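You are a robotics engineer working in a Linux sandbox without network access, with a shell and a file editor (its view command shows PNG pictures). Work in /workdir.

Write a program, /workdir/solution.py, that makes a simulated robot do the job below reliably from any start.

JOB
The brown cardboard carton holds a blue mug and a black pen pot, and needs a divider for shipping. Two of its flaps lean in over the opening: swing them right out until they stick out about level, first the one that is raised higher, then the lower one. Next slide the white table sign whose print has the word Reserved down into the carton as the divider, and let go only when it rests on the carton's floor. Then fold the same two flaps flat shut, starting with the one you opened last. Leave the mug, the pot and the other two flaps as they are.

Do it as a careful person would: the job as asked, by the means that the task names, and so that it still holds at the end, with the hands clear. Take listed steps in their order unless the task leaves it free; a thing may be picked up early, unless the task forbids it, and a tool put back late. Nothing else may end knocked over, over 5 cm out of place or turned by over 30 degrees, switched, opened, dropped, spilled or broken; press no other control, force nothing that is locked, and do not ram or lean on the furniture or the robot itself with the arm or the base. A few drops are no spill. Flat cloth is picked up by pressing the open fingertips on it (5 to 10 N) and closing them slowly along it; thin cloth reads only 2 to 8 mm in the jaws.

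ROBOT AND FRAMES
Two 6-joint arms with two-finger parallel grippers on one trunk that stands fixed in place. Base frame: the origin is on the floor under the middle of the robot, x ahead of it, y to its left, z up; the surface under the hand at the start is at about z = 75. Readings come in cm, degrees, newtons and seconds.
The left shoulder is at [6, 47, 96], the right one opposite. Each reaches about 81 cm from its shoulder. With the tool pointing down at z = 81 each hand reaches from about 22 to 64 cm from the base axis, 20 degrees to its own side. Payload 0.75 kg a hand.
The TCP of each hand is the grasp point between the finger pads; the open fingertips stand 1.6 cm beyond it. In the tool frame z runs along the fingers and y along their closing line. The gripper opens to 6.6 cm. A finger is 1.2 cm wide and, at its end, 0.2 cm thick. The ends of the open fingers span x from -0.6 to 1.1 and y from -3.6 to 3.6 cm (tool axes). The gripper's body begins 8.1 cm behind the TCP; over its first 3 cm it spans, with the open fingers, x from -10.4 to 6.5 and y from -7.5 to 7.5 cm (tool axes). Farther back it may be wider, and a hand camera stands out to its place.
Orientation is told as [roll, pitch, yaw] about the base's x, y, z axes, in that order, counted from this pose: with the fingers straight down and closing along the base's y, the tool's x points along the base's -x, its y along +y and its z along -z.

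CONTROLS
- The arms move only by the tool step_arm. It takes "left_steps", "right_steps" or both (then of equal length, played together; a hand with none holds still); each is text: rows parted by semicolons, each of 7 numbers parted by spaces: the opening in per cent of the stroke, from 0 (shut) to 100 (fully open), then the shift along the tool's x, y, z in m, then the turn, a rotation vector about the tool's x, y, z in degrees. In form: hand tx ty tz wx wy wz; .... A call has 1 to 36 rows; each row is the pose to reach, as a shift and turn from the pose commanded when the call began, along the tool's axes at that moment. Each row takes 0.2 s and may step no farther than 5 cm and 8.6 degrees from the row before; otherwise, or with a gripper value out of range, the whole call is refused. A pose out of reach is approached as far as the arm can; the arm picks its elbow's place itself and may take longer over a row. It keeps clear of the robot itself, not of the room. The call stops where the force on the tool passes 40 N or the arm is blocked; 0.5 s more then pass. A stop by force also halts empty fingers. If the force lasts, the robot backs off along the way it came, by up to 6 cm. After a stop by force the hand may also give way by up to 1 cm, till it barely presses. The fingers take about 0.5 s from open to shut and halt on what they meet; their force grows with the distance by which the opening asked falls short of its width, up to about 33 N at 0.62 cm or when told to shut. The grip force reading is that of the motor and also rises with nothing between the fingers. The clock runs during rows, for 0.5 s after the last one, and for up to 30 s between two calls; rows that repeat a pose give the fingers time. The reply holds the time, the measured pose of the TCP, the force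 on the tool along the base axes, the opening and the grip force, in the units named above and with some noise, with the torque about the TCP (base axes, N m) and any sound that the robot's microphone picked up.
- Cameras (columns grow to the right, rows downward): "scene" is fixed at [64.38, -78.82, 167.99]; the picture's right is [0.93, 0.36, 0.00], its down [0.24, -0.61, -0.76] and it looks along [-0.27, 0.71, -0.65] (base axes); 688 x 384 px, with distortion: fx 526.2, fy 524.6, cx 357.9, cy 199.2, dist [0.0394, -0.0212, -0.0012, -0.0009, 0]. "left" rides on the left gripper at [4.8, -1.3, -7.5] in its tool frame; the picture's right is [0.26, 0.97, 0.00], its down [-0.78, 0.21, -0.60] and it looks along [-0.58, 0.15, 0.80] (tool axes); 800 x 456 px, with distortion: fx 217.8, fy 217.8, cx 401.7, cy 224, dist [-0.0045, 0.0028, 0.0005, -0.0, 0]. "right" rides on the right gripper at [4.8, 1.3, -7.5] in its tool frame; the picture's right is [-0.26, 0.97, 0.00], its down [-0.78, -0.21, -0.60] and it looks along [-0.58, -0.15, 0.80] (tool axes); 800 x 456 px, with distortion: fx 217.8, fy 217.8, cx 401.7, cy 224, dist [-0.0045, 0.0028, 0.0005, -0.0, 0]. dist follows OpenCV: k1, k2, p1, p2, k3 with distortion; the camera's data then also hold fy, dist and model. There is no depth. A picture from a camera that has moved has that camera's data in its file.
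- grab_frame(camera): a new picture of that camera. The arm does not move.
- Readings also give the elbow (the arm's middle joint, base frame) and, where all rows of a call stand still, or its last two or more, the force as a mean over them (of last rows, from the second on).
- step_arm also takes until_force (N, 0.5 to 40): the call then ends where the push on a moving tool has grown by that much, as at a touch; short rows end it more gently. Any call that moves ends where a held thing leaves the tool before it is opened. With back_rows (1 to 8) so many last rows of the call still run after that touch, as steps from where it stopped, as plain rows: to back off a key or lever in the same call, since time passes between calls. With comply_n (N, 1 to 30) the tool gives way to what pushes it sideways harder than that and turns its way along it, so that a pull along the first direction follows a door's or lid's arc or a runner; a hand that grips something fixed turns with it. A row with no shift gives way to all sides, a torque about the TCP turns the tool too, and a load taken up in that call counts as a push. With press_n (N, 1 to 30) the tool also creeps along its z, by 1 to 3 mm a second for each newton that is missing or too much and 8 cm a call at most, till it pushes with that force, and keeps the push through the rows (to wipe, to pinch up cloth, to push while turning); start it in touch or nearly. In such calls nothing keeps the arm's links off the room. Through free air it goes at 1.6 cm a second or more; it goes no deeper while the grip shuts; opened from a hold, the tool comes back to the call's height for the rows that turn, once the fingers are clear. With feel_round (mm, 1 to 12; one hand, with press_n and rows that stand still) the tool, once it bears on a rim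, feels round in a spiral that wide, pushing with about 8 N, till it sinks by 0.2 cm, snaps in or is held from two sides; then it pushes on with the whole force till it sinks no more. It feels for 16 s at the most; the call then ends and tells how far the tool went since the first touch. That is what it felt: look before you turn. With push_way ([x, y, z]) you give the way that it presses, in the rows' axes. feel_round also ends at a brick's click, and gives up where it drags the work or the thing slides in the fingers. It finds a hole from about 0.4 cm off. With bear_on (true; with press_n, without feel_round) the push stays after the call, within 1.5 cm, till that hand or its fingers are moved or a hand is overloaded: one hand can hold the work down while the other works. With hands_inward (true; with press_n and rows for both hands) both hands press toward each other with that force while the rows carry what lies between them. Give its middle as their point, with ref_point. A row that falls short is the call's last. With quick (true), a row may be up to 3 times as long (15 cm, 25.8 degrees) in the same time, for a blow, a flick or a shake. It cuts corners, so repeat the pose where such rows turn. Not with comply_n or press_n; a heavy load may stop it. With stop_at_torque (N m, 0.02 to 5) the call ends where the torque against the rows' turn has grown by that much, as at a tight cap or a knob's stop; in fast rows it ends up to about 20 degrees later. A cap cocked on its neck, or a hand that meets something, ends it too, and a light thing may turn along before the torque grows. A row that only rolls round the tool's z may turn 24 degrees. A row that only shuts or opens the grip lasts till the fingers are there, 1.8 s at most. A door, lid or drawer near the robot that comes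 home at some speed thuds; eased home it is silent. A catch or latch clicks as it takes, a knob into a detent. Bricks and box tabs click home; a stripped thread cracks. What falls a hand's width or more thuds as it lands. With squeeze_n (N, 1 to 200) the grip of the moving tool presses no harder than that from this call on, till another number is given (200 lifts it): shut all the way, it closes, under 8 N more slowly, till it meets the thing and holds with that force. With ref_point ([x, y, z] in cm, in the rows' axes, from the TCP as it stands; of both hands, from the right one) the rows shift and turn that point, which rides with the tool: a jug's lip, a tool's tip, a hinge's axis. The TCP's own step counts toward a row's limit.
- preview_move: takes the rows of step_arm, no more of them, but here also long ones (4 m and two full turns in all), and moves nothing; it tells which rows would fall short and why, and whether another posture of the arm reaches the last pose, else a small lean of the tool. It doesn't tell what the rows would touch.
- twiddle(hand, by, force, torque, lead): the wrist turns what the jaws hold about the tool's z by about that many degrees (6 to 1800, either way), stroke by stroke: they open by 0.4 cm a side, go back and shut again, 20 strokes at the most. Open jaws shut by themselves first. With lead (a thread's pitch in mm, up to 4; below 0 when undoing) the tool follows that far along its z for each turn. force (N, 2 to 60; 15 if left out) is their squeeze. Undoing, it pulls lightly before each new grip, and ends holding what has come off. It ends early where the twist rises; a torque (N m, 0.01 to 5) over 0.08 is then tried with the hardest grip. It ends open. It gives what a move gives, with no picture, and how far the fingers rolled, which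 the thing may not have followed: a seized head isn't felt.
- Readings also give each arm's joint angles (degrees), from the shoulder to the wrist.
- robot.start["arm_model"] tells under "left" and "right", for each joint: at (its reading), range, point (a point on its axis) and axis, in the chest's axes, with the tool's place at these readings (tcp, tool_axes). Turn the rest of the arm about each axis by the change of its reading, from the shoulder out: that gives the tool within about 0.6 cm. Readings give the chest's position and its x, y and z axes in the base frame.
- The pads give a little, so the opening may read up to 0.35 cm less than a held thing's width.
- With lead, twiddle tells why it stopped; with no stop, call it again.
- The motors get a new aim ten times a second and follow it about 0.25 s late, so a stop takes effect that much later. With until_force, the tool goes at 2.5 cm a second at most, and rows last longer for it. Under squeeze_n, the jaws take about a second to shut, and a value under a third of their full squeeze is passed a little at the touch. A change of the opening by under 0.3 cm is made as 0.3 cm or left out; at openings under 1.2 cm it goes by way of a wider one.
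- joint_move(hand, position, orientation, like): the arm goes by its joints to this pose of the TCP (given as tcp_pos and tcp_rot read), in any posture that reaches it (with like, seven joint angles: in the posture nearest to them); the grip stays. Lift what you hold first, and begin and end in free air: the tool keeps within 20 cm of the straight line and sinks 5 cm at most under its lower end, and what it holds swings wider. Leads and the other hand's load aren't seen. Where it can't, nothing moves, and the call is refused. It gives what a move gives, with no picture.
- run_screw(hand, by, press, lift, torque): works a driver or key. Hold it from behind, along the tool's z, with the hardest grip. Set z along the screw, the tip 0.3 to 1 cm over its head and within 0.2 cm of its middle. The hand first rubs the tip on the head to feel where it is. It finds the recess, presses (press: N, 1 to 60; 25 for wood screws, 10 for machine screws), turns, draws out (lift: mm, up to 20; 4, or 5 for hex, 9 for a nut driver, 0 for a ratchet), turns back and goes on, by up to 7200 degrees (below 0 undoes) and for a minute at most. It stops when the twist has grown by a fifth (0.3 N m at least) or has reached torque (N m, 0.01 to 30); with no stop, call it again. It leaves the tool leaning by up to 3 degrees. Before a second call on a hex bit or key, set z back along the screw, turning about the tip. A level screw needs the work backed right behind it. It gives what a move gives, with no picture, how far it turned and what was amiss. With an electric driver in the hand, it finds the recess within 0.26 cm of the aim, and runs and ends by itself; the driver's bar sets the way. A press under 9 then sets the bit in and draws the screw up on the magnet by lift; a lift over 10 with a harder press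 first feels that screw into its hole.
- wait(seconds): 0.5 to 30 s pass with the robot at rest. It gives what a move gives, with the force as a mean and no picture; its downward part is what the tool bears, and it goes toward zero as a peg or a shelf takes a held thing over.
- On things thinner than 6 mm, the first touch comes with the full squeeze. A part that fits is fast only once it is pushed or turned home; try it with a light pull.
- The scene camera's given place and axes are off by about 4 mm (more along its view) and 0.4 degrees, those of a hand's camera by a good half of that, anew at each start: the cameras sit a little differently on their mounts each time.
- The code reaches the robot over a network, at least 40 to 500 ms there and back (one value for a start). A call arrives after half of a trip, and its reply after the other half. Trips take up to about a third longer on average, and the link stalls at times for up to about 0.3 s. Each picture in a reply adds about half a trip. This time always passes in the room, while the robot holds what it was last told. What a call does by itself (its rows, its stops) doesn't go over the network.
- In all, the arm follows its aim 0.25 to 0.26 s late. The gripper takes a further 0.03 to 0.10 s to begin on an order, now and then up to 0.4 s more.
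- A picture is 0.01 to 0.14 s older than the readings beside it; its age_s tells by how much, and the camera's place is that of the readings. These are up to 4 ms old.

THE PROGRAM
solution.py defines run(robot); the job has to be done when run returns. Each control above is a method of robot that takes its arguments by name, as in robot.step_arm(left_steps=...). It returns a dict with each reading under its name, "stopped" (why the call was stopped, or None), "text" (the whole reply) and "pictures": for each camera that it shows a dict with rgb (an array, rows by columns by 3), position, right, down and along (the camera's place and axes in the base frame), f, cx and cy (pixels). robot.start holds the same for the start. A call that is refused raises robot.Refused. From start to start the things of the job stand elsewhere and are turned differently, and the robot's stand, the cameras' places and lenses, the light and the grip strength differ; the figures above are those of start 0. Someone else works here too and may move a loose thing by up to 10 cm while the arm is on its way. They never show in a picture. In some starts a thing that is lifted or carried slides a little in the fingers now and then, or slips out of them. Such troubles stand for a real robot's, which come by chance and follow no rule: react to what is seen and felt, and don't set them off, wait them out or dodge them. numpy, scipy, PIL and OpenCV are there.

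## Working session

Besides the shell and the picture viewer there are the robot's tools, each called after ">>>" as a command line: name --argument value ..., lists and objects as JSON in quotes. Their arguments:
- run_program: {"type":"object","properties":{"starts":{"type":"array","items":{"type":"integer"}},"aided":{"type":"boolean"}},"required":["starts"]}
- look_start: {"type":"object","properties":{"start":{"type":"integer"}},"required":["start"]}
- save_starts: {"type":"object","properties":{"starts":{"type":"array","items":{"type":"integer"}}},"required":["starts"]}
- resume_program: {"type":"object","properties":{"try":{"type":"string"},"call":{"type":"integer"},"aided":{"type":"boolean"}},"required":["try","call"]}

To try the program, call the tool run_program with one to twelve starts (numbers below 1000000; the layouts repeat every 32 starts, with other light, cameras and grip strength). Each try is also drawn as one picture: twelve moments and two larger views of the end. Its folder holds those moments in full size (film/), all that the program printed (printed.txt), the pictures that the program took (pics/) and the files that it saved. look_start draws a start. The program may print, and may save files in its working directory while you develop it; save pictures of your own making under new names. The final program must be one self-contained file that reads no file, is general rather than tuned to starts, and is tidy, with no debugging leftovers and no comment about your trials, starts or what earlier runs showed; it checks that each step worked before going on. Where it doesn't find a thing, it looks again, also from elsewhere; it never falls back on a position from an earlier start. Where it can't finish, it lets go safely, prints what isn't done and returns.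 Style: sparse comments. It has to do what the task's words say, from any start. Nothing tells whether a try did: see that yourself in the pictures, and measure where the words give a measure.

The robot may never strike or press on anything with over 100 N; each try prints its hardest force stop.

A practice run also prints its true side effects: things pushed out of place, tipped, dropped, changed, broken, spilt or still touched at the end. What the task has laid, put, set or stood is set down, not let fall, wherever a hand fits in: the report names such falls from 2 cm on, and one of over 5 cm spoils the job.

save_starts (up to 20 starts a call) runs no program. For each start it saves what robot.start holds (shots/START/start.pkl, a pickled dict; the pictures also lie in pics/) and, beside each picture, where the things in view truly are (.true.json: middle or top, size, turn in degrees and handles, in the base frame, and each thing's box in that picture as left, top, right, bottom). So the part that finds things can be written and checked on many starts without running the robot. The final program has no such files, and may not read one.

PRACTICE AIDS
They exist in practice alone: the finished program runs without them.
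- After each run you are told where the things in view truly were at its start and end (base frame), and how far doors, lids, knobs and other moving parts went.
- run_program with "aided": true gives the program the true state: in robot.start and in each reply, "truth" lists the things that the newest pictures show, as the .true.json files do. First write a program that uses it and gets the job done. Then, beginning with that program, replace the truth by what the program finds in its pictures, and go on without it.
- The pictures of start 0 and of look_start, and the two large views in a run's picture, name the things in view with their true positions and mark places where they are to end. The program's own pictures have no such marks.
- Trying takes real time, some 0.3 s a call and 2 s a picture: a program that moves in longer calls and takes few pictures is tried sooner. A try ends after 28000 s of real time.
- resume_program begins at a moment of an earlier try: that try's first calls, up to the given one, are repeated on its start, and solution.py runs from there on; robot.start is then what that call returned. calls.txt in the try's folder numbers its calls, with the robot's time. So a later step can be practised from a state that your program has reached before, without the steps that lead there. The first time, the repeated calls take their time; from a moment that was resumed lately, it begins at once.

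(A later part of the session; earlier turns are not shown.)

```bash
cd /workdir && cat dev/p4_see.py
```

```text
# ---------------------------------------------------------------- seeing

def camera_pose(picture):
    T = shift(*picture['position'])
    T[:3, :3] = Rotation.from_matrix(np.transpose([picture[key] for key in ('right', 'down', 'along')])).as_matrix()
    return T


class View:
    """An undistorted picture, its camera's pose, and how far that pose may be off."""
    WAYS = 12

    def __init__(self, picture, doubt, pose=None):
        self.pose = camera_pose(picture) if pose is None else pose
        self.doubt = np.repeat(doubt, 3)
        self.focal = np.array([picture['f'], picture.get('fy', picture['f'])])
        self.middle = np.array([picture['cx'], picture['cy']])
        K = np.array([[self.focal[0], 0, self.middle[0]], [0, self.focal[1], self.middle[1]], [0, 0, 1]])
        self.size = picture['rgb'].shape[1::-1]
        maps = cv2.initUndistortRectifyMap(K, np.array(picture.get('dist', np.zeros(5))), None, K, self.size, cv2.CV_32FC1)
        self.rgb = cv2.remap(picture['rgb'], *maps, cv2.INTER_LINEAR, borderMode=cv2.BORDER_REPLICATE)
        red, green, blue = cv2.split(self.rgb.astype(np.float32) + 10)
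        self.light = cv2.GaussianBlur(np.log((red + green + blue) / 3), (0, 0), 0.7)
        self.warmth = np.log(cv2.GaussianBlur(red, (0, 0), 1.1) / cv2.GaussianBlur(blue, (0, 0), 1.1))
        self.tone = np.dstack([self.light, self.warmth])
        red, green, blue = (np.log(cv2.GaussianBlur(c, (0, 0), 0.9) + 15) for c in (red, green, blue))
        ridge = cv2.morphologyEx(blue + 0.9 * red - 1.9 * green, cv2.MORPH_TOPHAT, np.ones((25, 25), np.uint8))
        self.purple = np.clip((ridge - 0.035) / 0.11, 0, 1) * np.clip((self.light - 3.1) / 0.5, 0, 1)
        self.free = np.zeros(self.light.shape, np.uint8)
        self.free[3:-3, 3:-3] = 1
        self.fitted = self._edges = None

    def hide(self, middles, radii):
        """Leave out the parts of the picture that these balls cover."""
        u, v = np.meshgrid(*(np.arange(1.5, n, 4) for n in self.size))
        rays = np.dstack([(np.dstack([u, v]) - self.middle) / self.focal, np.ones_like(u)])
        local = carry(inv(self.pose), middles)
        far = np.linalg.norm(local, axis=1)
        outside = far > radii + 1.5
        cosines = rays @ (local / far[:, None])[outside].T / np.linalg.norm(rays, axis=2, keepdims=True)
        covered = (cosines > np.sqrt(1 - (radii / far)[outside] ** 2)).any(2)
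        self.free[cv2.resize(covered.astype(np.uint8), self.size, interpolation=cv2.INTER_NEAREST) > 0] = 0

    def pixels(self, points, pose=None):
        local = carry(inv(self.pose if pose is None else pose).astype(points.dtype), points)
        depth = np.maximum(local[..., 2:], 0.01)
        return np.clip(local[..., :2] / depth * self.focal + self.middle, -2000, 3000), depth[..., 0]

    def nearest(self, at):
        """Row and column indices, clipped to the picture."""
        return tuple(np.clip(at[..., k] + 0.5, 0, self.size[k] - 1).astype(np.int32) for k in (1, 0))

    def sample(self, image, at):
        flat = at.reshape(-1, at.shape[-2], 2).astype(np.float32)
        return cv2.remap(image, flat, None, cv2.INTER_LINEAR, borderMode=cv2.BORDER_REPLICATE).reshape(at.shape[:-1] + image.shape[2:])

    def edges(self):
        """For each direction, how much more than by chance a straight edge runs near each pixel."""
        if self._edges is None:
            dx, dy = (cv2.Sobel(self.tone, cv2.CV_32F, *order) / 8 for order in ((1, 0), (0, 1)))
            self._edges = np.empty((self.WAYS,) + self.light.shape, np.float16)
            for way, layer in zip(np.linspace(0, np.pi, self.WAYS, False, dtype=np.float32), self._edges):
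                c, s = np.cos(way), np.sin(way)
                run, across = (cv2.line(np.zeros((13, 13), np.float32), (round(6 - n * a), round(6 - n * b)),
                                        (round(6 + n * a), round(6 + n * b)), 1.0) for n, a, b in ((6, c, s), (3, -s, c)))
                step = np.abs(cv2.filter2D(c * dy - s * dx, -1, run / run.sum()))
                step -= 2 * np.abs(cv2.filter2D(c * dx + s * dy, -1, run / run.sum()))
                step = np.maximum(step.max(-1), 0) ** 2
                strength = cv2.dilate(step / (step + 0.012 ** 2), across.astype(np.uint8))
                strength = cv2.GaussianBlur(strength, (0, 0), 1.5)
                layer[:] = (strength - 0.15 - 0.5 * cv2.blur(strength, (31, 31))) * self.free
        return self._edges


def in_sight(points, eye, faces):
    """Which points no face hides from the eye; each face is flat along its own x."""
    clear = np.ones(np.broadcast_shapes(points.shape, eye.shape)[:-1], bool)
    for T, half, _ in faces:
        p, e = (np.moveaxis(v.astype(np.float32) @ T[:3, :3].T + T[:3, 3], -1, 0) for v in (points, eye))
        t = p[0] / (p[0] - e[0] + 1e-6)
        clear &= ((np.abs(p[0]) < 0.4) | (t < 0) | (t > 1)
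                  | (np.abs(p[1] + t * (e[1] - p[1])) > half[1]) | (np.abs(p[2] + t * (e[2] - p[2])) > half[2]))
    return clear


def dots(lines, count):
    """Points spread along lines, and a second point a little farther along for each."""
    t = ((np.arange(count) + 0.5) / count)[:, None]
    a, b = lines[:, :1], lines[:, 1:]
    return (a + t * (b - a)).reshape(-1, 3), (a + (t + 0.01) * (b - a)).reshape(-1, 3)


def edge_score(view, poses, lines, faces, count=6):
    """How well the picture shows the lines of a thing at each of the poses."""
    points, ahead = dots(lines, count)
    cameras = (inv(poses) @ view.pose).astype(np.float32)
    at, depth = view.pixels(points.astype(np.float32), cameras)
    run = view.pixels(ahead.astype(np.float32), cameras)[0] - at
    way = np.round(np.arctan2(run[..., 1], run[..., 0]) * View.WAYS / np.pi).astype(np.int32) % View.WAYS
    length = np.minimum(np.hypot(run[..., 0], run[..., 1]) * 100, 160) / count
    seen = in_sight(points, cameras[..., None, :3, 3], faces)
    return (view.edges()[(way,) + view.nearest(at)] * length * seen).sum(-1)


def fit(outline, state, doubt, views, reaches=(9, 6, 4, 3, 2), count=10):
    """Bring a thing's lines onto the edges in the pictures by changing its state and the cameras' poses.

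    Returns the state, its remaining doubt, the cameras' poses and the share of the lines that was found.
    """
    n = len(state)
    scale = np.concatenate([doubt] + [view.doubt for view in views])
    x = np.zeros(len(scale))

    def now(x):
        v = x * scale
        return state + v[:n], [view.pose @ twist(v[n + 6 * k:n + 6 * k + 6]) for k, view in enumerate(views)]

    for reach in np.repeat(reaches, 2):
        current, cameras = now(x)
        lines, darker, faces = outline(current)
        points, ahead = dots(lines, count)
        darker = points + np.repeat(darker, count, 0)
        nudged = np.array([dots(outline(current + 0.01 * step)[0], count)[0] for step in np.diag(doubt)])
        rows, errors, weights, shares = [], [], [], []
        for k, (view, camera) in enumerate(zip(views, cameras)):
            at, depth = view.pixels(points, camera)
            run = view.pixels(ahead, camera)[0] - at
            length = np.linalg.norm(run, axis=1) + 1e-9
            run /= length[:, None]
            normal = run[:, ::-1] * [-1, 1]
            seen = in_sight(points, camera[:3, 3], faces) & (view.free[view.nearest(at)] > 0) & (depth > 3)
            offsets = np.arange(-reach - 1, reach + 1.1, 0.5)
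            grid = (at[:, None, None] + offsets[:, None, None] * normal[:, None, None]
                    + np.arange(-3, 4)[:, None] * run[:, None, None])
            tone = view.sample(view.tone, grid.reshape(len(at), -1, 2)).reshape(grid.shape).mean(2)
            slope = (tone[:, 4:] - tone[:, :-4]) / 2
            offsets = offsets[2:-2]
            strength = np.linalg.norm(slope, axis=-1)
            peak = np.pad((strength[:, 1:-1] >= strength[:, 2:]) & (strength[:, 1:-1] >= strength[:, :-2]), ((0, 0), (1, 1)))
            polarity = ((view.pixels(darker, camera)[0] - at) * normal).sum(1, keepdims=True)
            peak &= polarity * slope[..., 0] < 1e-9
            merit = peak * strength / (strength + 0.03) * np.exp(-(offsets / reach) ** 2)
            best = merit.argmax(1)
            strength = (strength * peak)[np.arange(len(at)), best] ** 2
            found = strength / (strength + 0.012 ** 2) * seen
            J = np.zeros((len(at), len(x)))
            J[:, :n] = ((view.pixels(nudged, camera)[0] - at) * normal).sum(-1).T / 0.01
            moved = np.array([camera @ twist(0.01 * step) for step in np.diag(view.doubt)])
            J[:, n + 6 * k:n + 6 * k + 6] = ((view.pixels(points, moved)[0] - at) * normal).sum(-1).T / 0.01
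            extent = np.minimum(length * 100 / count, 12) / 12
            noise = np.hypot(0.7, 0.15 * view.focal[0] / depth)
            rows.append(J / noise[:, None])
            errors.append(offsets[best] / noise)
            weights.append(found * extent * 0.4)
            shares.append([(found * extent * (np.abs(errors[-1]) < 1.6)).sum(), (seen * extent).sum()])
        J, error, weight = np.vstack(rows), np.concatenate(errors), np.concatenate(weights)
        step = np.zeros(len(x))
        for _ in range(4):
            w = weight / (1 + ((error - J @ step) / (0.4 * reach)) ** 2) ** 2
            H = J.T @ (J * w[:, None]) + np.eye(len(x))
            step = np.linalg.solve(H, J.T @ (w * error) - x)
        x += step
    current, cameras = now(x)
    return current, np.sqrt(np.diag(np.linalg.inv(H)))[:n] * doubt, cameras, np.array(shares)


def carton_outline(state):
    carton = Carton(*state)
    a, b, h = Carton.HALF_X, Carton.HALF_Y, Carton.HEIGHT
    foot = carry(carton.pose, np.array([[a, -b, 0], [a, b, 0], [-a, b, 0], [-a, -b, 0]]))
    lines = [[p, q] for p, q in zip(foot, np.roll(foot, 1, 0))] + [[p, p + (h - 0.5) * UP] for p in foot]
    for i, (_, _, _, half, length) in enumerate(Carton.FLAPS):
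        corners = carry(carton.flap(i), np.array([[0, -half, 0], [0, -half, length], [0, half, length], [0, half, 0]]))
        lines += [[p, q] for p, q in zip(corners, np.roll(corners, 1, 0))]
    return np.array(lines), np.zeros((len(lines), 3)), carton.faces()


def desk_outline(state, faces):
    """The shelf's rim, the screens' borders, the long edges of the top and the seam across it."""
    desk = Desk(*state)
    rim = (spin(2, np.arange(0, 361, 20)) @ shift(Desk.RADIUS, 0, Desk.SHELF))[:, :3, 3]
    lines, darker = [], []
    for a, b in Desk.SCREENS:
        for end, way in ((a, 1), (b, -1)):
            lines.append([[0, end, Desk.RAIL], [0, end + way * Desk.TAPER, Desk.TOP - 3]])
            lines += [[[0, end + 7 * way, z], [0, (a + b) / 2, z]] for z in (Desk.RAIL, Desk.TOP)]
            darker += [[0, way, 0], UP, -UP]
    lines += list(zip(rim, rim[1:])) + [([x, Desk.SEAM, 0], [x + 30, Desk.SEAM, 0]) for x in range(-60, 60, 30)]
    lines += [([x, y, 0], [x, y + 40, 0]) for x in (-Desk.HALF, Desk.HALF) for y in range(-80, 120, 40)]
    darker += [[0, 0, 0]] * (len(lines) - len(darker))
    return carry(desk.pose, np.array(lines, float)), 0.1 * np.array(darker), desk.faces() + faces


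def sign_outline(T, faces):
    """The borders of the sign's card and of its two bands."""
    a, (z0, z1, z2, z3) = Sign.HALF, Sign.BANDS
    lines = [([x, 0, z], [0, 0, z]) for z in Sign.BANDS for x in (-a, a)]
    lines += [([x, 0, low], [x, 0, high]) for x in (-a, a) for low, high in ((z0, Sign.MIDDLE), (Sign.MIDDLE, z3))]
    darker = np.outer([1, 1, -1, -1, 1, 1, -1, -1, 0, 0, 0, 0], 0.1 * T[:3, 2])
    return carry(T, np.array(lines, float)), darker, faces


def sign_score(view, poses, faces, slack=0):
    """How much of a pale card between two purple bands the picture shows at each pose."""
    columns = np.array([-11, -9.4, -7.5, -4, 0, 4, 7.5, 9.4, 11])
    rows = np.array([np.mean(Sign.BANDS[:2]), 3.2, 7.4, np.mean(Sign.BANDS[2:])])
    points = np.stack(np.broadcast_arrays(columns[:, None], 0, rows), -1).reshape(-1, 3)
    at = view.pixels(points.astype(np.float32), (inv(poses) @ view.pose).astype(np.float32))[0]
    at = at.reshape(len(poses), len(columns), len(rows), 2)
    pixel = view.nearest(at)
    purple = cv2.dilate(view.purple, np.ones((2 * slack + 1,) * 2, np.uint8))[pixel]
    along, up = at[:, -1, 1] - at[:, 0, 1], at[:, 4, 3] - at[:, 4, 0]
    tall = np.abs(along[:, 0] * up[:, 1] - along[:, 1] * up[:, 0]) / (np.hypot(*along.T) + 1e-6)
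    light = view.light[pixel]
    flaw = view.purple[pixel][..., 1:3].mean(-1) + np.clip(2 * np.abs(light[..., 1] - light[..., 2]) - 0.3, 0, 1)
    flaw += np.clip(3 * (light[..., [0, 3]].min(-1) - light[..., 1:3].min(-1)), 0, 1)
    bands = 0.35 * (purple[..., 0] + purple[..., 3]) + 0.3 * np.minimum(purple[..., 0], purple[..., 3])
    inside = np.maximum(bands - 0.6 * flaw * np.clip((tall - 8) / 12, 0, 1)[:, None], 0) - 0.2
    worth = np.where(np.abs(columns) < Sign.HALF, inside, -view.purple[pixel][..., [0, 3]].mean(-1))
    worth *= view.free[pixel].all(-1) * np.clip(tall / 20, 0.3, 1)[:, None]
    hopeful = np.flatnonzero((worth.max(1) > 0.1) | (len(poses) < 3000))
    worth[hopeful] *= in_sight(carry(poses[hopeful], points[1::4]), view.pose[:3, 3], faces)
    return worth.sum(1)


def edge_aside(view, T, along):
    """Seen from above, how far beside its place the sign's top edge runs near that point, and how clearly."""
    x = np.clip(along, -6, 6) + np.linspace(-3.5, 3.5, 15)
    X = grid((-3, 3.01, 0.1), (-0.15, 0.16, 0.05))
    y = X[:, :1] + X[:, 1:] * (x - along) + np.array([-0.15, 0, 0.15, -1.3, 1.3])[:, None, None]
    at = view.pixels(carry(T, np.stack(np.broadcast_arrays(x, y, Sign.HEIGHT), -1)))[0]
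    pale = view.sample(0.5 * view.light - view.warmth, at)
    clear = np.percentile(pale[:3].mean(0) - pale[3:].max(0), 35, axis=1)
    return X[clear.argmax(), 0], clear.max()


def word_match(view, T, word='Reserved'):
    """How well some part of the sign's line of print matches the word."""
    side = np.sign((view.pose[:3, 3] - T[:3, 3]) @ T[:3, 1])
    x, z = np.meshgrid(np.arange(-10, 10, 0.1) * -side, np.arange(6.9, 3.6, -0.1))
    strip = view.sample(view.light, view.pixels(carry(T, np.dstack([x, 0 * x, z])), view.fitted)[0])
    font = ImageFont.load_default(80)
    page = Image.new('L', (int(font.getlength(word)) + 24, 88), 255)
    ImageDraw.Draw(page).text((12, 72), word, 0, font, 'ls', stroke_width=1)

    def detail(image):
        image = cv2.GaussianBlur(image, (0, 0), 0.9)
        return image - cv2.blur(image, (15, 1))

    best = -1.0
    for width in np.geomspace(45, 85, 28):
        size = round(width), round(width * page.height / page.width)
        ink = cv2.resize(np.array(page, np.float32), size, interpolation=cv2.INTER_AREA)
        best = max(best, cv2.matchTemplate(detail(strip), detail(ink), cv2.TM_CCOEFF_NORMED).max())
    return best


def scores(score, X):
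    return np.concatenate([score(X[k:k + 4000]) for k in range(0, len(X), 4000)])


def share(found):
    return found[:, 0].sum() / (found[:, 1].sum() + 5)


def search_carton(views, places, angles):
    """The place (x, y, yaw) at which the pictures best show a carton with about these flap angles."""
    lines, _, faces = carton_outline([0, 0, 0, *angles])
    return places[scores(lambda X: sum(edge_score(view, on_desk(X) @ shift(z=-TABLE), lines, faces) for view in views),
                         places).argmax()]


def outline_score(view, lines, faces, count=10):
    """Like edge_score for one pose, but lines that fall together in the picture share their worth."""
    points, ahead = dots(lines, count)
    seen = in_sight(points, view.pose[:3, 3], faces)
    at = view.pixels(points[seen])[0]
    run = view.pixels(ahead[seen])[0] - at
    length, way = np.hypot(*run.T) * 100 / count + 1e-6, np.arctan2(run[:, 1], run[:, 0])
    x, y = np.moveaxis(at[:, None] - at, -1, 0)
    along, across = x * np.cos(way) + y * np.sin(way), x * np.sin(way) - y * np.cos(way)
    together = lack(np.abs(along) / length, 1) * np.exp(-(across / 5) ** 2) * np.cos(way[:, None] - way) ** 12
    edges = view.edges()[(np.round(way * View.WAYS / np.pi).astype(int) % View.WAYS,) + view.nearest(at)]
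    return (edges * np.minimum(length, 16) * (1 + 1 / together.sum(1))).sum() / 2


def search_flap(views, carton, i, lo, hi):
    """The carton with flap i at the angle between lo and hi at which the pictures best show it."""
    angles, totals = np.arange(max(lo, -90), hi, 2.0), []
    for angle in angles:
        lines, _, faces = carton_outline(carton.with_flap(i, angle).state)
        totals.append(sum(outline_score(view, lines, faces) for view in views))
    return carton.with_flap(i, angles[np.argmax(totals)])


def orient_carton(views, carton, turns):
    """Fit the carton with its leaning flaps to the pictures, turned by whichever of the angles fits best.

    The last picture's camera is put where it fits. Returns the carton and what that picture shows of it.
    """
    last, pose, options = views[-1], views[-1].pose, []
    for turn in turns:
        guess, last.pose = Carton(*carton.state[:3] + [0, 0, turn], *(Carton.LEANING if turn else carton.angles)), pose
        if last.hand:
            turn_onto(last, guess)
        for i in (0, 1):
            guess = search_flap(views, guess, i, -85, -5)
        options.append(fit(carton_outline, guess.state, np.array([3, 3, 6, 6, 6, 3, 3.0]), views))
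    state, _, cameras, found = max(options, key=lambda option: (option[3] @ [2, -1]).sum())
    last.pose = cameras[-1] if last.hand else pose
    return Carton(*state), found[-1:]


def track_carton(views, carton, flap=None, span=None):
    """The carton as the pictures show it, near where it was; None if they do not show it well."""
    best = None
    for far in (0, 13):
        guess = carton
        if far:
            near = grid((-far, far + 1, 1.5), (-far, far + 1, 1.5), (-32, 33, 4)) + carton.state[:3]
            guess = Carton(*search_carton(views, near, carton.angles), *carton.angles)
        if flap is not None:
            guess = search_flap(views, guess, flap, *span)
        state, left, _, found = fit(carton_outline, guess.state, np.array([1.5, 1.5, 3, 4, 4, 2, 2.0]), views, (6, 4, 3, 2))
        if best is None or found[:, 0].sum() > 1.1 * best[2][:, 0].sum():
            best = state, left, found
        if share(found) > 0.78:
            break
    state, left, found = best
    if share(found) > 0.65 and found[:, 0].sum() > 40 and (flap is None or left[3 + flap] < 2.5):
        return Carton(*state)


def turn_onto(view, carton):
    """Turn a camera whose aim is off by some degrees till its picture fits the carton."""
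    lines, _, faces = carton_outline(carton.state)
    poses = view.pose @ np.array([twist(np.r_[0, 0, 0, turn]) for turn in grid(*[(-10.5, 11, 1.5)] * 2, (-10, 11, 2))])
    view.pose = poses[edge_score(view, view.pose @ inv(poses), lines, faces, 10).argmax()]


def fit_sign(views, T, doubt, faces, rest=np.eye(4)):
    """The sign's pose near T @ rest, the share of its lines that was found and the doubt, in T's axes, that is left."""
    loose = np.flatnonzero(np.asarray(doubt) > 0.5)
    span = 2.0 * np.asarray(doubt)[loose]

    def poses(X):
        V = np.zeros((len(X), 6))
        V[:, loose] = X
        return T @ shift(*V[:, :3].T) @ spin(2, V[:, 5]) @ spin(1, V[:, 4]) @ spin(0, V[:, 3])

    def cost(X):
        return 0.3 * ((X / span) ** 2).sum(1) - sum(sign_score(view, poses(X) @ rest, faces, 1) for view in views)

    start = poses(minimise(cost, -span, span, 60, 25, 0 * span)[0][None])[0]
    helpful = [view for view in views if sign_score(view, start[None] @ rest, faces, 2)[0] > 0.8]
    if not helpful:
        return T @ rest, 0.0, np.asarray(doubt)
    state, left, cameras, found = fit(lambda v: sign_outline(T @ twist(v) @ rest, faces), untwist(inv(T) @ start),
                                      np.asarray(doubt, float), helpful, (5, 4, 3, 2))
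    for view, camera in zip(helpful, cameras):
        view.fitted = camera
    return T @ twist(state) @ rest, share(found), left


def at_rest(T):
    """A place on the desk and the way of resting there that come nearest to the sign's pose T."""
    return on_desk(np.r_[T[:2, 3], np.degrees(np.arctan2(T[1, 0], T[0, 0]))]), Sign.RESTS[np.argmax(Sign.RESTS[:, 2, :3] @ T[2, :3])]


def fit_resting(views, T, faces):
    place, rest = at_rest(T)
    return fit_sign(views, place, (2.0, 2.0, 0.05, 0.1, 0.1, 6.0), faces, rest)


def search_fallen(views, place, faces, solids):
    """The pose that the pictures bear out best of a sign that rests or leans near that place, and the share of its lines found."""
    def cost(T):
        sunk = lack(distance(carry(T, Sign.BALLS[::2, :3]), solids).min(-1), -0.5)
        return 2 * sunk - sum(np.maximum(sign_score(view, T, faces, 3), -0.5) for view in views)

    def leaning(X):
        return shift(*(place + X[:, :3]).T) @ spin(2, X[:, 3]) @ spin(1, X[:, 4]) @ spin(0, X[:, 5]) @ shift(z=-Sign.MIDDLE)

    options, level = [], on_desk(grid((-24, 25, 1.2), (-24, 25, 1.2), (0, 180, 6)) + [*place[:2], 0])
    for rest in Sign.RESTS:
        options.append((1.2, fit_resting(views, level[scores(cost, level @ rest).argmin()] @ rest, faces)[0]))
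    lo, hi = [-24, -24, 1, -10, -45, -110], [24, 24, 20, 190, 45, 110]
    seeds = np.random.default_rng(len(views)).uniform(lo, hi, (150000, 6))
    T = leaning(minimise(lambda X: scores(lambda X: cost(leaning(X)), X), lo, hi, 300, 80, seeds)[0][None])[0]
    for guess in (T, T @ shift(z=2 * Sign.MIDDLE) @ spin(1, 180)):
        options.append((1.0, fit_sign(views, guess, (1.5, 1.5, 1.5, 6, 6, 6), faces)[0]))
    found = [fit(lambda v: sign_outline(T @ twist(v), faces), np.zeros(6), np.full(6, 0.1), views, (4, 2))[3] for _, T in options]
    best = np.argmax([odds * (shown @ [1.5, -0.5]).sum() for (odds, _), shown in zip(options, found)])
    DBG[:] = [(untwist(T).round(), f.sum(0).round()) for (_, T), f in zip(options, found)]
    return options[best][1], share(found[best])
DBG = []
```

```bash
cd /workdir && sed -n 296,330p dev/p6_job.py; cat dev/dbg.py dev/drop.py; cat dev/t48.py
```

```text
            views.append(self.look_at_sign([self.other(holder)], T, views, 30))
            seen, found, left = fit_sign(views + [self.view()], T, (doubt, 0.45, 1.5, 1.5, 5.5 + doubt, 1.5), self.faces())
            if found > 0.7 and left[4] < 2.5:
                break
        if found > 0.5:
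            holder.held = inv(holder.tool(holder.q)) @ seen

    def survey(self):
        self.carton = None
        for hand in self.hands:
            hand.anchor()
            self.park(hand)
        self.find_carton()
        views = self.carton_views()
        self.calibrate(views)
        self.find_desk(views)
        self.sign = self.find_sign(views, Sign.RESTS[:1])


class Job(Scene):
    HOPELESS = 25   # a plan that costs more would hit something or fall short
    NUDGE = 1.4     # the least slide that is worth making

    def approach(self, hand, opening, q):
        """Bring the hand to a place next to the carton. Returns whether the carton is still as planned for."""
        self.park(self.other(hand))
        if self.unmoved():
            hand.jaws(opening)
            self.go(hand, q)
            hand.settle()
            if self.unmoved(hand):
                return True
        self.see_carton(hand)
        return False



# ---- development harness
import pickle, time, traceback, functools, builtins
np.set_printoptions(linewidth=200, precision=1, suppress=True)
LOG = open('log.txt', 'w'); BRIEF = []
def log(*a): builtins.print(*a, file=LOG, flush=True)
def print(*a): log(*a); BRIEF.append(' '.join(map(str, a)))
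class Spy:
    def __init__(s, robot):
        s.r = robot; s.start = robot.start; s.Refused = robot.Refused; s.n = 0; s.t = 0; s.truth = {}; s.note(robot.start)
    def note(s, r):
        s.t = r.get('t', s.t)
        for t in r.get('truth', []) or []:
            if t['name'] == 'table sign' and t['centre'][0] > 78: continue
            s.truth[t['name']] = t
    def __getattr__(s, k):
        def call(**kw):
            s.n += 1
            try: r = getattr(s.r, k)(**kw)
            except s.Refused as e:
                print('REFUSED', s.n, k, str(e)[:200]); raise
            s.note(r)
            extra = [l for l in r['text'].split('\n') if not l.startswith(('t:', 'left_', 'right_', 'chest', 'left joints', 'right joints', 'stops so far'))]
            if k != 'grab_frame' and (r['stopped'] or extra): (log if extra == ['heard: thud'] else print)('!!', s.n, k, str(extra)[:110])
            return r
        return call
VIEWS = []; EVENTS = []; JOB = []
def vs_truth(job):
    t = job.robot.truth; out = ''
    if 'carton near flap' in t and 'carton far flap' in t and job.carton:
        a, b = np.array(t['carton near flap']['pivot']), np.array(t['carton far flap']['pivot'])
        e = job.carton.state[:3] - [*((a + b) / 2)[:2], np.degrees(np.arctan2(*(b - a)[[1, 0]])) - 90]; e[2] = (e[2] + 180) % 360 - 180
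        out += ' dC %s true %s' % (e, [t['carton %s flap' % k]['now'] for k in ('near', 'far', 'wall', 'room') if 'carton %s flap' % k in t])
    if 'table sign' in t and job.sign_pose() is not None:
        g = t['table sign']; S = job.sign_pose(); c = carry(S, np.array([[0, 0, 5.4]]))[0]
        out += ' dS %s yaw %.0f tilt %.0f/%s' % (c - g['centre'], (np.degrees(np.arctan2(S[1, 0], S[0, 0])) - g['yaw'] + 90) % 180 - 90, np.degrees(np.arccos(min(1, S[2, 2]))), g['tilt'])
    return out
def wrap(name):
    f = getattr(Job, name)
    @functools.wraps(f)
    def g(job, *a, **k):
        t0 = time.time(); r = 'raised'; JOB[:] = [job]
        try:
            r = f(job, *a, **k); return r
        finally:
            C = job.carton.state if job.carton else None
            show = r if isinstance(r, (bool, np.bool_, str)) else getattr(r, 'side', '')
            log('%4d %4.0fs %s%s %s C %s%s [%.0fs %dMB]' % (job.robot.n, job.robot.t, name, tuple(round(x) for x in a if isinstance(x, (int, float, np.integer))), show, C, vs_truth(job), time.time() - t0, __import__('resource').getrusage(0).ru_maxrss // 1024))
            EVENTS.append(dict(n=job.robot.n, name=name, carton=C, sign=job.sign_pose(), desk=job.desk and job.desk.pose, offsets=[h.offset for h in job.hands], q=[h.q for h in job.hands], held=[h.held for h in job.hands], truth=dict(job.robot.truth), scene=job.scene, home=job.home, found=job.found))
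            if name == 'calibrate': log('     offsets', [h.offset for h in job.hands], 'scene', untwist(inv(camera_pose(job.robot.start['pictures']['scene'])) @ job.scene), len(a[0]))
            if name == 'find_desk': log('     desk', job.desk.pose[:2, 3])
            if name == 'stroke': BRIEF.append('f%d>%.0f' % (a[0], job.carton.angles[a[0]]))
            if name in ('slide', 'hand_over', 'pick', 'set_down', 'set_aside'): BRIEF.append(name)
    setattr(Job, name, g)
for _n in [n for n in 'find_carton calibrate find_desk find_sign inspect_sign see_carton stroke slide see_held take pick hand_over set_down set_aside recover see_sign find_fallen'.split() if hasattr(Job, n)]: wrap(_n)
_view = Job.view
def view(job, hand=None):
    v = _view(job, hand)
    VIEWS.append(dict(n=job.robot.n, cam=hand.side if hand else 'scene', pose=v.pose, doubt=v.doubt, q=[h.q for h in job.hands], width=[h.width for h in job.hands], carton=job.carton and job.carton.state, sign=job.sign_pose(), truth=dict(job.robot.truth)))
    return v
Job.view = view
def spy(name, fmt):
    f = globals()[name]
    def g(*a, **k):
        r = f(*a, **k); log('       ', name, fmt(r, a)); return r
    globals()[name] = g
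spy('word_match', lambda r, a: '%.2f' % r)
spy('edge_aside', lambda r, a: '%.2f %.2f' % r)
spy('room_needed', lambda r, a: r)
spy('track_carton', lambda r, a: '%d views %s' % (len(a[0]), r and r.state))
spy('fit_sign', lambda r, a: '%s share %.2f left %s' % (untwist(r[0]), r[1], r[2]))
spy('plan_swing', lambda r, a: 'cost %.1f %s finger %d to %.0f' % (r[0], r[1].side, r[2], r[4]))
spy('plan_slide', lambda r, a: 'cost %.1f %s move %s' % (r[1], r[2].side, a[2]))
spy('orient_carton', lambda r, a: '%s %s' % (r[0].state, r[1]))
spy('plan_handover', lambda r, a: '%s cost %.1f' % (untwist(r[0]), r[1]))
spy('place_costs', lambda r, a: '%s %.1f' % (a[0].side, r[1].min()))
_run = run
def run(robot):
    s = Spy(robot)
    try: _run(s)
    except Exception: print(traceback.format_exc()[-900:])
    finally:
        pickle.dump((VIEWS, EVENTS), open('log.pkl', 'wb'))
        builtins.print(' | '.join(BRIEF)[-1500:], '| %d calls %.0f s, %d MB, cpu %.0f s' % (s.n, s.t, __import__('resource').getrusage(0).ru_maxrss // 1024, time.process_time()))

# ---- drop injection (development only)
DROPS = [DROP_BUDGET]
_getattr = Spy.__getattr__
def ga(s, k):
    call = _getattr(s, k)
    if k != 'step_arm': return call
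    def c(**kw):
        holder = JOB and JOB[0].holder()
        key = holder and holder.side + '_steps'
        if key and key in kw and DROPS[0] > 0 and holder.opening == 0:
            rows = kw[key].split(';')
            if len(rows) >= 8 and RNG[0].random() < 0.6:
                DROPS[0] -= 1
                n = int(RNG[0].integers(len(rows) // 3, len(rows) + 1))
                rows = (rows + rows[-1:] * 3)[:n + 2]
                rows[-2:] = ['25 ' + r.split(' ', 1)[1] for r in rows[-2:]]
                rows += ['25 ' + rows[-1].split(' ', 1)[1]] + ['0 ' + rows[-1].split(' ', 1)[1]] * 4
                r = call(**{key: ';'.join(rows)}); r['stopped'] = 'DROPPED'
                holder.read(r); T = JOB[0].sign_pose()
                s.grab_frame(camera='scene'); VIEWS.append(dict(n=s.n, cam='scene', pose=JOB[0].scene, doubt=np.repeat((0.15, 0.1), 3), q=[h.q for h in JOB[0].hands], width=[h.width for h in JOB[0].hands], carton=JOB[0].carton.state, sign=None, truth=dict(s.truth)))
                g = s.truth.get('table sign', {})
                print('DROP at', s.n, 'in carton frame', untwist(inv(JOB[0].carton.pose) @ T).round(), '->', carry(inv(JOB[0].carton.pose), np.array([g['centre']]))[0], 'tilt', g.get('tilt'))
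                return r
        return call(**kw)
    return c
RNG = []
_init = Spy.__init__
def init(s, robot):
    RNG.append(np.random.default_rng(int(abs(robot.start['pictures']['scene']['position'][0]) * 1000) + DROP_SEED)); _init(s, robot)
Spy.__init__ = init; Spy.__getattr__ = ga
import re
for run in eval(sys.argv[1]):
    V,E=load_run(run)
    for n0 in [int(x) for x in re.findall(r'DROP at (\d+)',open(f'runs/{run}/log.txt').read())]:
        e=[e for e in E if e['n']>=n0][0]
        n1=n0 if run<'021' else [x['n'] for x in E if x['n']>n0 and x['name']=='recover'][0]
        n2=min([x['n'] for x in E if x['n']>n1 and x['name']=='see_sign']+[9999])
        vs=[v for v in V if n1<v['n']<=n2]; hs=[v for v in vs if v['cam']!='scene']
        if not hs: continue
        sc=[v for v in vs if v['cam']=='scene' and v['n']>hs[0]['n']][0]
        c=Carton(*hs[min(1,len(hs)-1)]['carton']); desk=Desk(*e['desk'][:2,3],0); faces=c.faces()+desk.faces()
        g=sc['truth']['table sign']
        if g['centre'][2]<70: continue
        for k in range(1,min(len(hs),3)+1):
            views=[make_view(v) for v in hs[:k]+[sc]]
            t=time.time(); T,found=search_fallen(views,np.r_[e['sign'][:2,3],75],faces,c.solids()+desk.solids()[-1:])
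            err=carry(T,np.array([[0,0,5.4]]))[0]-g['centre']
            print(run,n0,k,'err',err,'tilt %.0f/%s'%(np.degrees(np.arccos(T[2,2])),g['tilt']),'found %.2f'%found,'word',[float('%.2f'%word_match(v,T)) for v in views[:-1]],'%.0fs'%(time.time()-t),flush=True)
            if np.abs(err).max()>1.5: print('      ',[list(d[1]) for d in DBG].__repr__().replace('np.float64','').replace('(','').replace(')',''))
```

```bash
cd /workdir && sed -n 255,282p dev/p6_job.py; cat dev/p5_move.py; cat dev/util.py; ls shots | head -50
```

```text
                    tried.append(T)
                    T, match = self.inspect_sign(T, rests, self.LEGIBLE)
                    if match >= self.LEGIBLE:
                        return T
                    best = max(best, (match, T), key=lambda pair: pair[0])
        if best[1] is None:
            raise Trouble('the sign was not found')
        return best[1]

    def find_fallen(self, place):
        """Search around the place over which the sign fell; it may stand, lie or lean anyhow."""
        area, views = grid((-14, 15, 14), (-14, 15, 14), (6, 7)) + place, []
        for _ in range(3):
            views.append(self.look(self.free_hands(place), area, 42, UP, (25, 50), self.faces(), views))
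            self.park(views[-1].hand)
            scene = self.view()
            T, found, _ = fit_fallen(views + [scene], search_sign(views + [scene], place, self.faces()), self.faces())
            if found > 0.5:
                self.sign = T
                views.append(self.look_at_sign(self.free_hands(T[:3, 3]), T, views))
                self.park(views[-1].hand)
                self.sign = None
                T, found, _ = fit_fallen(views + [scene], T, self.faces())
                if found > 0.6 and word_match(views[-1], T) > self.LEGIBLE - 0.05:
                    return T

    def see_sign(self):
        """Measure where the sign rests, and search for it if it is not there."""
# ---------------------------------------------------------------- moving

class Hand(Arm):
    """An arm under control. Its joints are the true ones: the readings plus offsets that the cameras tell."""
    PARK = np.array([-10.0, -35.0, 100.0, 0.0, 110.0, -10.0])
    DOWN, EMPTY = spin(1, 180), 0.12

    def __init__(self, robot, side):
        super().__init__(robot.start, side)
        self.robot, self.offset, self.opening, self.held = robot, np.zeros(6), self.OPEN, None
        self.read(robot.start)
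        self.mount = inv(self.tool(self.q)) @ camera_pose(robot.start['pictures'][side])
        self.goal, self.way, self.trim = self.q, np.zeros(6), np.zeros(6)

    def read(self, reply):
        T = shift(*reply[self.side + '_tcp_pos'])
        T[:3, :3] = Rotation.from_euler('xyz', reply[self.side + '_tcp_rot'], degrees=True).as_matrix()
        self.reading = T @ self.DOWN
        self.q = np.delete(reply[self.side + '_joint angles'], 2) + self.offset
        self.width, self.force = reply[self.side + '_width'], np.array(reply[self.side + '_contact_force'])

    def recalibrate(self, offset):
        self.q, self.goal, self.offset = self.q + offset - self.offset, self.goal + offset - self.offset, offset

    def body(self):
        return self.shape(self.opening if self.held is None else 0.4, self.held)

    def solids(self):
        return [block(middle, middle, padding=radius) for middle, radius in zip(*self.balls(self.q, self.shape(self.width)))]

    def command(self, q):
        """Joints to ask for so that the soft arm, with its sag and friction, ends up at q."""
        out = self.stretch(q)
        sag = np.array([0, 0.033 * out - 0.25, 0.33, 0, 0, 0])
        friction = np.array([0.2, 0.4 + 0.013 * out, 0.38, 0.18, 0.22, 0.18])
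        return q - self.offset - sag + friction * self.way + self.trim

    def anchor(self):
        """Give an absolute command, so that the pose from which rows count is known."""
        joints = self.command(self.goal)
        self.aim = self.tool(joints)
        turn = Rotation.from_matrix((self.aim @ self.DOWN)[:3, :3]).as_euler('xyz', degrees=True)
        try:
            self.read(self.robot.joint_move(hand=self.side, position=self.aim[:3, 3].tolist(), orientation=turn.tolist(),
                                            like=np.insert(joints, 2, 0).tolist()))
        except self.robot.Refused:
            self.aim = self.reading

    def lost(self):
        return self.held is not None and self.width < self.EMPTY

    def send(self, commands):
        """Play rows of joints. Returns why the call ended early, if it did."""
        poses = self.tool(np.array(commands))
        rows = ['%.1f %.5f %.5f %.5f %.3f %.3f %.3f' % (100 * self.opening / self.OPEN, *v[:3] / 100, *v[3:])
                for v in map(untwist, inv(self.aim) @ poses)]
        reply = self.robot.step_arm(**{self.side + '_steps': ';'.join(rows)})
        self.read(reply)
        self.aim = poses[-1]
        if reply['stopped'] or 'out of reach' in reply['text']:
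            self.aim, self.goal, self.way, self.trim = self.reading, self.q, np.zeros(6), np.zeros(6)
            return reply['stopped'] or 'a pose was out of reach'
        return 'the sign slipped out' if self.lost() else None

    def play(self, path, pace):
        T = self.tool(path)
        far, turn = np.transpose([apart(a, b) for a, b in zip(T, T[1:])])
        time = np.max([far / pace, turn / np.minimum(5.0, 2.2 * pace + 0.5), np.abs(np.diff(path, axis=0)).max(1) / 7], 0)
        time = np.r_[0, np.cumsum(time + 1e-6)]
        beats = np.linspace(0, time[-1], int(np.ceil(time[-1])) + 1)[1:]
        steps = np.transpose([np.interp(beats, time, joint) for joint in path.T])
        for k in range(0, len(steps), 28):
            commands = []
            for q in steps[k:k + 28]:
                self.way += np.clip((q - self.goal) / 0.15, np.maximum(-1 - self.way, -1.2), np.minimum(1 - self.way, 1.2))
                self.goal = q
                commands.append(self.command(q))
            stopped = self.send(commands)
            if stopped:
                return stopped

    def follow(self, path, pace=3.0):
        """Go along a joint path by about pace cm a row. If stopped, back off along it and return why."""
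        path = np.vstack([self.goal, path])
        stopped = self.play(path, pace)
        if stopped:
            came = path[:max(1, np.abs(path - self.q).sum(1).argmin())][::-1]
            near = np.linalg.norm((self.tool(came) - self.tool(self.q))[:, :3, 3], axis=1) < 5
            if not self.lost():
                self.play(np.vstack([self.q, came[:np.cumprod(near).sum() + 1]]), 1.5)
            self.anchor()
        return stopped

    def move(self, path, pace=3.0):
        stopped = self.follow(path, pace)
        if stopped:
            raise Setback('the %s arm was stopped: %s' % (self.side, stopped))

    def glide(self, T, pace):
        """Take the tool straight to T."""
        here = self.tool(self.goal)
        v = untwist(inv(here) @ T)
        self.move(self.solve(np.array([here @ twist(v * t) for t in np.linspace(0, 1, 9)[1:]]))[0], pace)

    def go(self, q, solids, pace=3.0):
        """Go to the joints q by a way that keeps clear of the solids, and slowly where it is near them."""
        if np.abs(q - self.goal).max() < 0.5:
            return
        best = None
        for seed in range(4):
            path, gap = plan_transit(self, self.goal, q, self.body(), solids, self.held, seed)
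            margin = gap.min() - min(gap[0] - 0.3, gap[-1] - 0.3, 2.5)
            if best is None or margin > best[0]:
                best = margin, path, gap
            if margin > 0:
                break
        if best[0] < -2.0:
            raise Setback('the %s arm has no free way' % self.side)
        self.trim = np.zeros(6)
        self.move(best[1], np.clip(0.45 * best[2], 1.0, pace))

    def settle(self):
        """Trim the command till the joints are where they should be."""
        for _ in range(3):
            far, turn = apart(self.tool(self.q), self.tool(self.goal))
            if far < 0.3 and turn < 1.0:
                break
            error = self.q - self.goal
            off = np.abs(error) > 0.2
            self.way = np.where(off, -np.sign(error), self.way)
            self.trim = np.clip(self.trim - 0.8 * error * off, -1.5, 1.5)
            self.stay(2)

    def stay(self, rows):
        stopped = self.send([self.command(self.goal)] * rows)
        if stopped:
            self.anchor()
            raise Setback('the %s arm was stopped: %s' % (self.side, stopped))

    def jaws(self, opening):
        if opening != self.opening:
            self.opening = opening
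            self.stay(4)
import pickle,json,sys
sys.path.insert(0,'/workdir')
from mont import mont
def load(s):
    st=pickle.load(open(f'/workdir/shots/{s}/start.pkl','rb'))
    th={}
    for c in ['scene','left','right']:
        for t in json.load(open(f'/workdir/shots/{s}/pics/000_{c}.true.json'))['things']: th.setdefault(t['name'],t)
    return st,th
def true_carton(th):
    a,b=np.array(th['carton near flap']['pivot']),np.array(th['carton far flap']['pivot'])
    c=(a+b)/2; y=b-a
    yaw=np.degrees(np.arctan2(y[1],y[0]))-90
    if 'open carton' in th: c=(c+th['open carton']['centre'])/2
    return np.array([c[0],c[1],(yaw+180)%360-180])
def proj(pic,P):
    v=P-pic['position']; x=v@pic['right']/(v@pic['along']); y=v@pic['down']/(v@pic['along'])
    k1,k2,p1,p2,k3=pic['dist']; r=x*x+y*y; f=1+k1*r+k2*r*r
    return np.stack([pic['f']*(x*f+2*p1*x*y+p2*(r+2*x*x))+pic['cx'],pic['fy']*(y*f+p1*(r+2*y*y)+2*p2*x*y)+pic['cy']],-1)
def bright(rgb,g=0.7): return (255*(rgb[...,::-1]/255.)**g).astype(np.uint8)
def draw(view,lines,faces,pose=None,col=(0,255,0),im=None):
    im=bright(view.rgb).copy() if im is None else im
    pose=view.pose if pose is None else pose
    P,_=dots(lines,24); at,d=view.pixels(P,pose); ok=in_sight(P,pose[:3,3],faces)&(d>2)
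    for p in at[ok]: cv2.circle(im,tuple(int(round(v*16)) for v in p),10,col,-1,cv2.LINE_AA,4)
    return im
import glob,os
def load_run(d):
    """views (with .rec) and events of a run"""
    V,E=pickle.load(open(f'/workdir/runs/{d}/log.pkl','rb'))
    calls=[l.split() for l in open(f'/workdir/runs/{d}/calls.txt') if l[0].isdigit()]
    grabs=[int(c[0]) for c in calls if c[-1]=='grab_frame']
    pics=[p for p in sorted(glob.glob(f'/workdir/runs/{d}/pics/*.png')) if not os.path.basename(p).startswith('000')]
    assert len(pics)==len(grabs),(len(pics),len(grabs))
    for v in V:
        v['file']=pics[grabs.index(v['n'])]; assert v['cam'] in v['file'][-12:]
    return V,E
ST0=pickle.load(open('/workdir/shots/0/start.pkl','rb'))
def make_view(v,start=None):
    j=json.load(open(v['file'][:-4]+'.json')); j['rgb']=cv2.imread(v['file'])[...,::-1].copy()
    view=View(j,(1,1),v['pose'].copy()); view.doubt=v['doubt']; view.hand=None if v['cam']=='scene' else v['cam']
    for side,q,w in zip(('left','right'),v['q'],v['width']):
        a=Arm(start or ST0,side); view.hide(*a.balls(q,a.shape(w)))
    return view
np.set_printoptions(linewidth=200, precision=1, suppress=True)
import time
desks=pickle.load(open('dev/desks.pkl','rb')); desks[24]=np.array([80.,-36.,0]); desks[25]=np.array([84.7,-11.3,0]); desks[24]=np.array([74.7,-41.3,0])
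for _k in range(32): desks[_k]=np.r_[np.round((desks[_k][:2]-[74.7,-41.3])/5)*5+[74.7,-41.3],0]
def true_sign(th):
    g=th['table sign']; return on_desk(np.array([*g['centre'][:2],g['yaw']]))
def real_sign(s):
    for c in ['scene','left','right']:
        for t in json.load(open(f'/workdir/shots/{s}/pics/000_{c}.true.json'))['things']:
            if t['name']=='table sign' and t['centre'][0]<desks[s][0]: return on_desk(np.array([*t['centre'][:2],t['yaw']]))
def layout(s):
    st,th=load(s); return st,[Arm(st,'left'),Arm(st,'right')],Carton(*true_carton(th),-35,-60,3,128),Desk(*desks[s]),real_sign(s)
0
1
10
11
12
13
14
15
16
17
18
19
2
20
21
22
23
24
25
26
27
28
29
3
30
31
4
5
6
7
8
9
```

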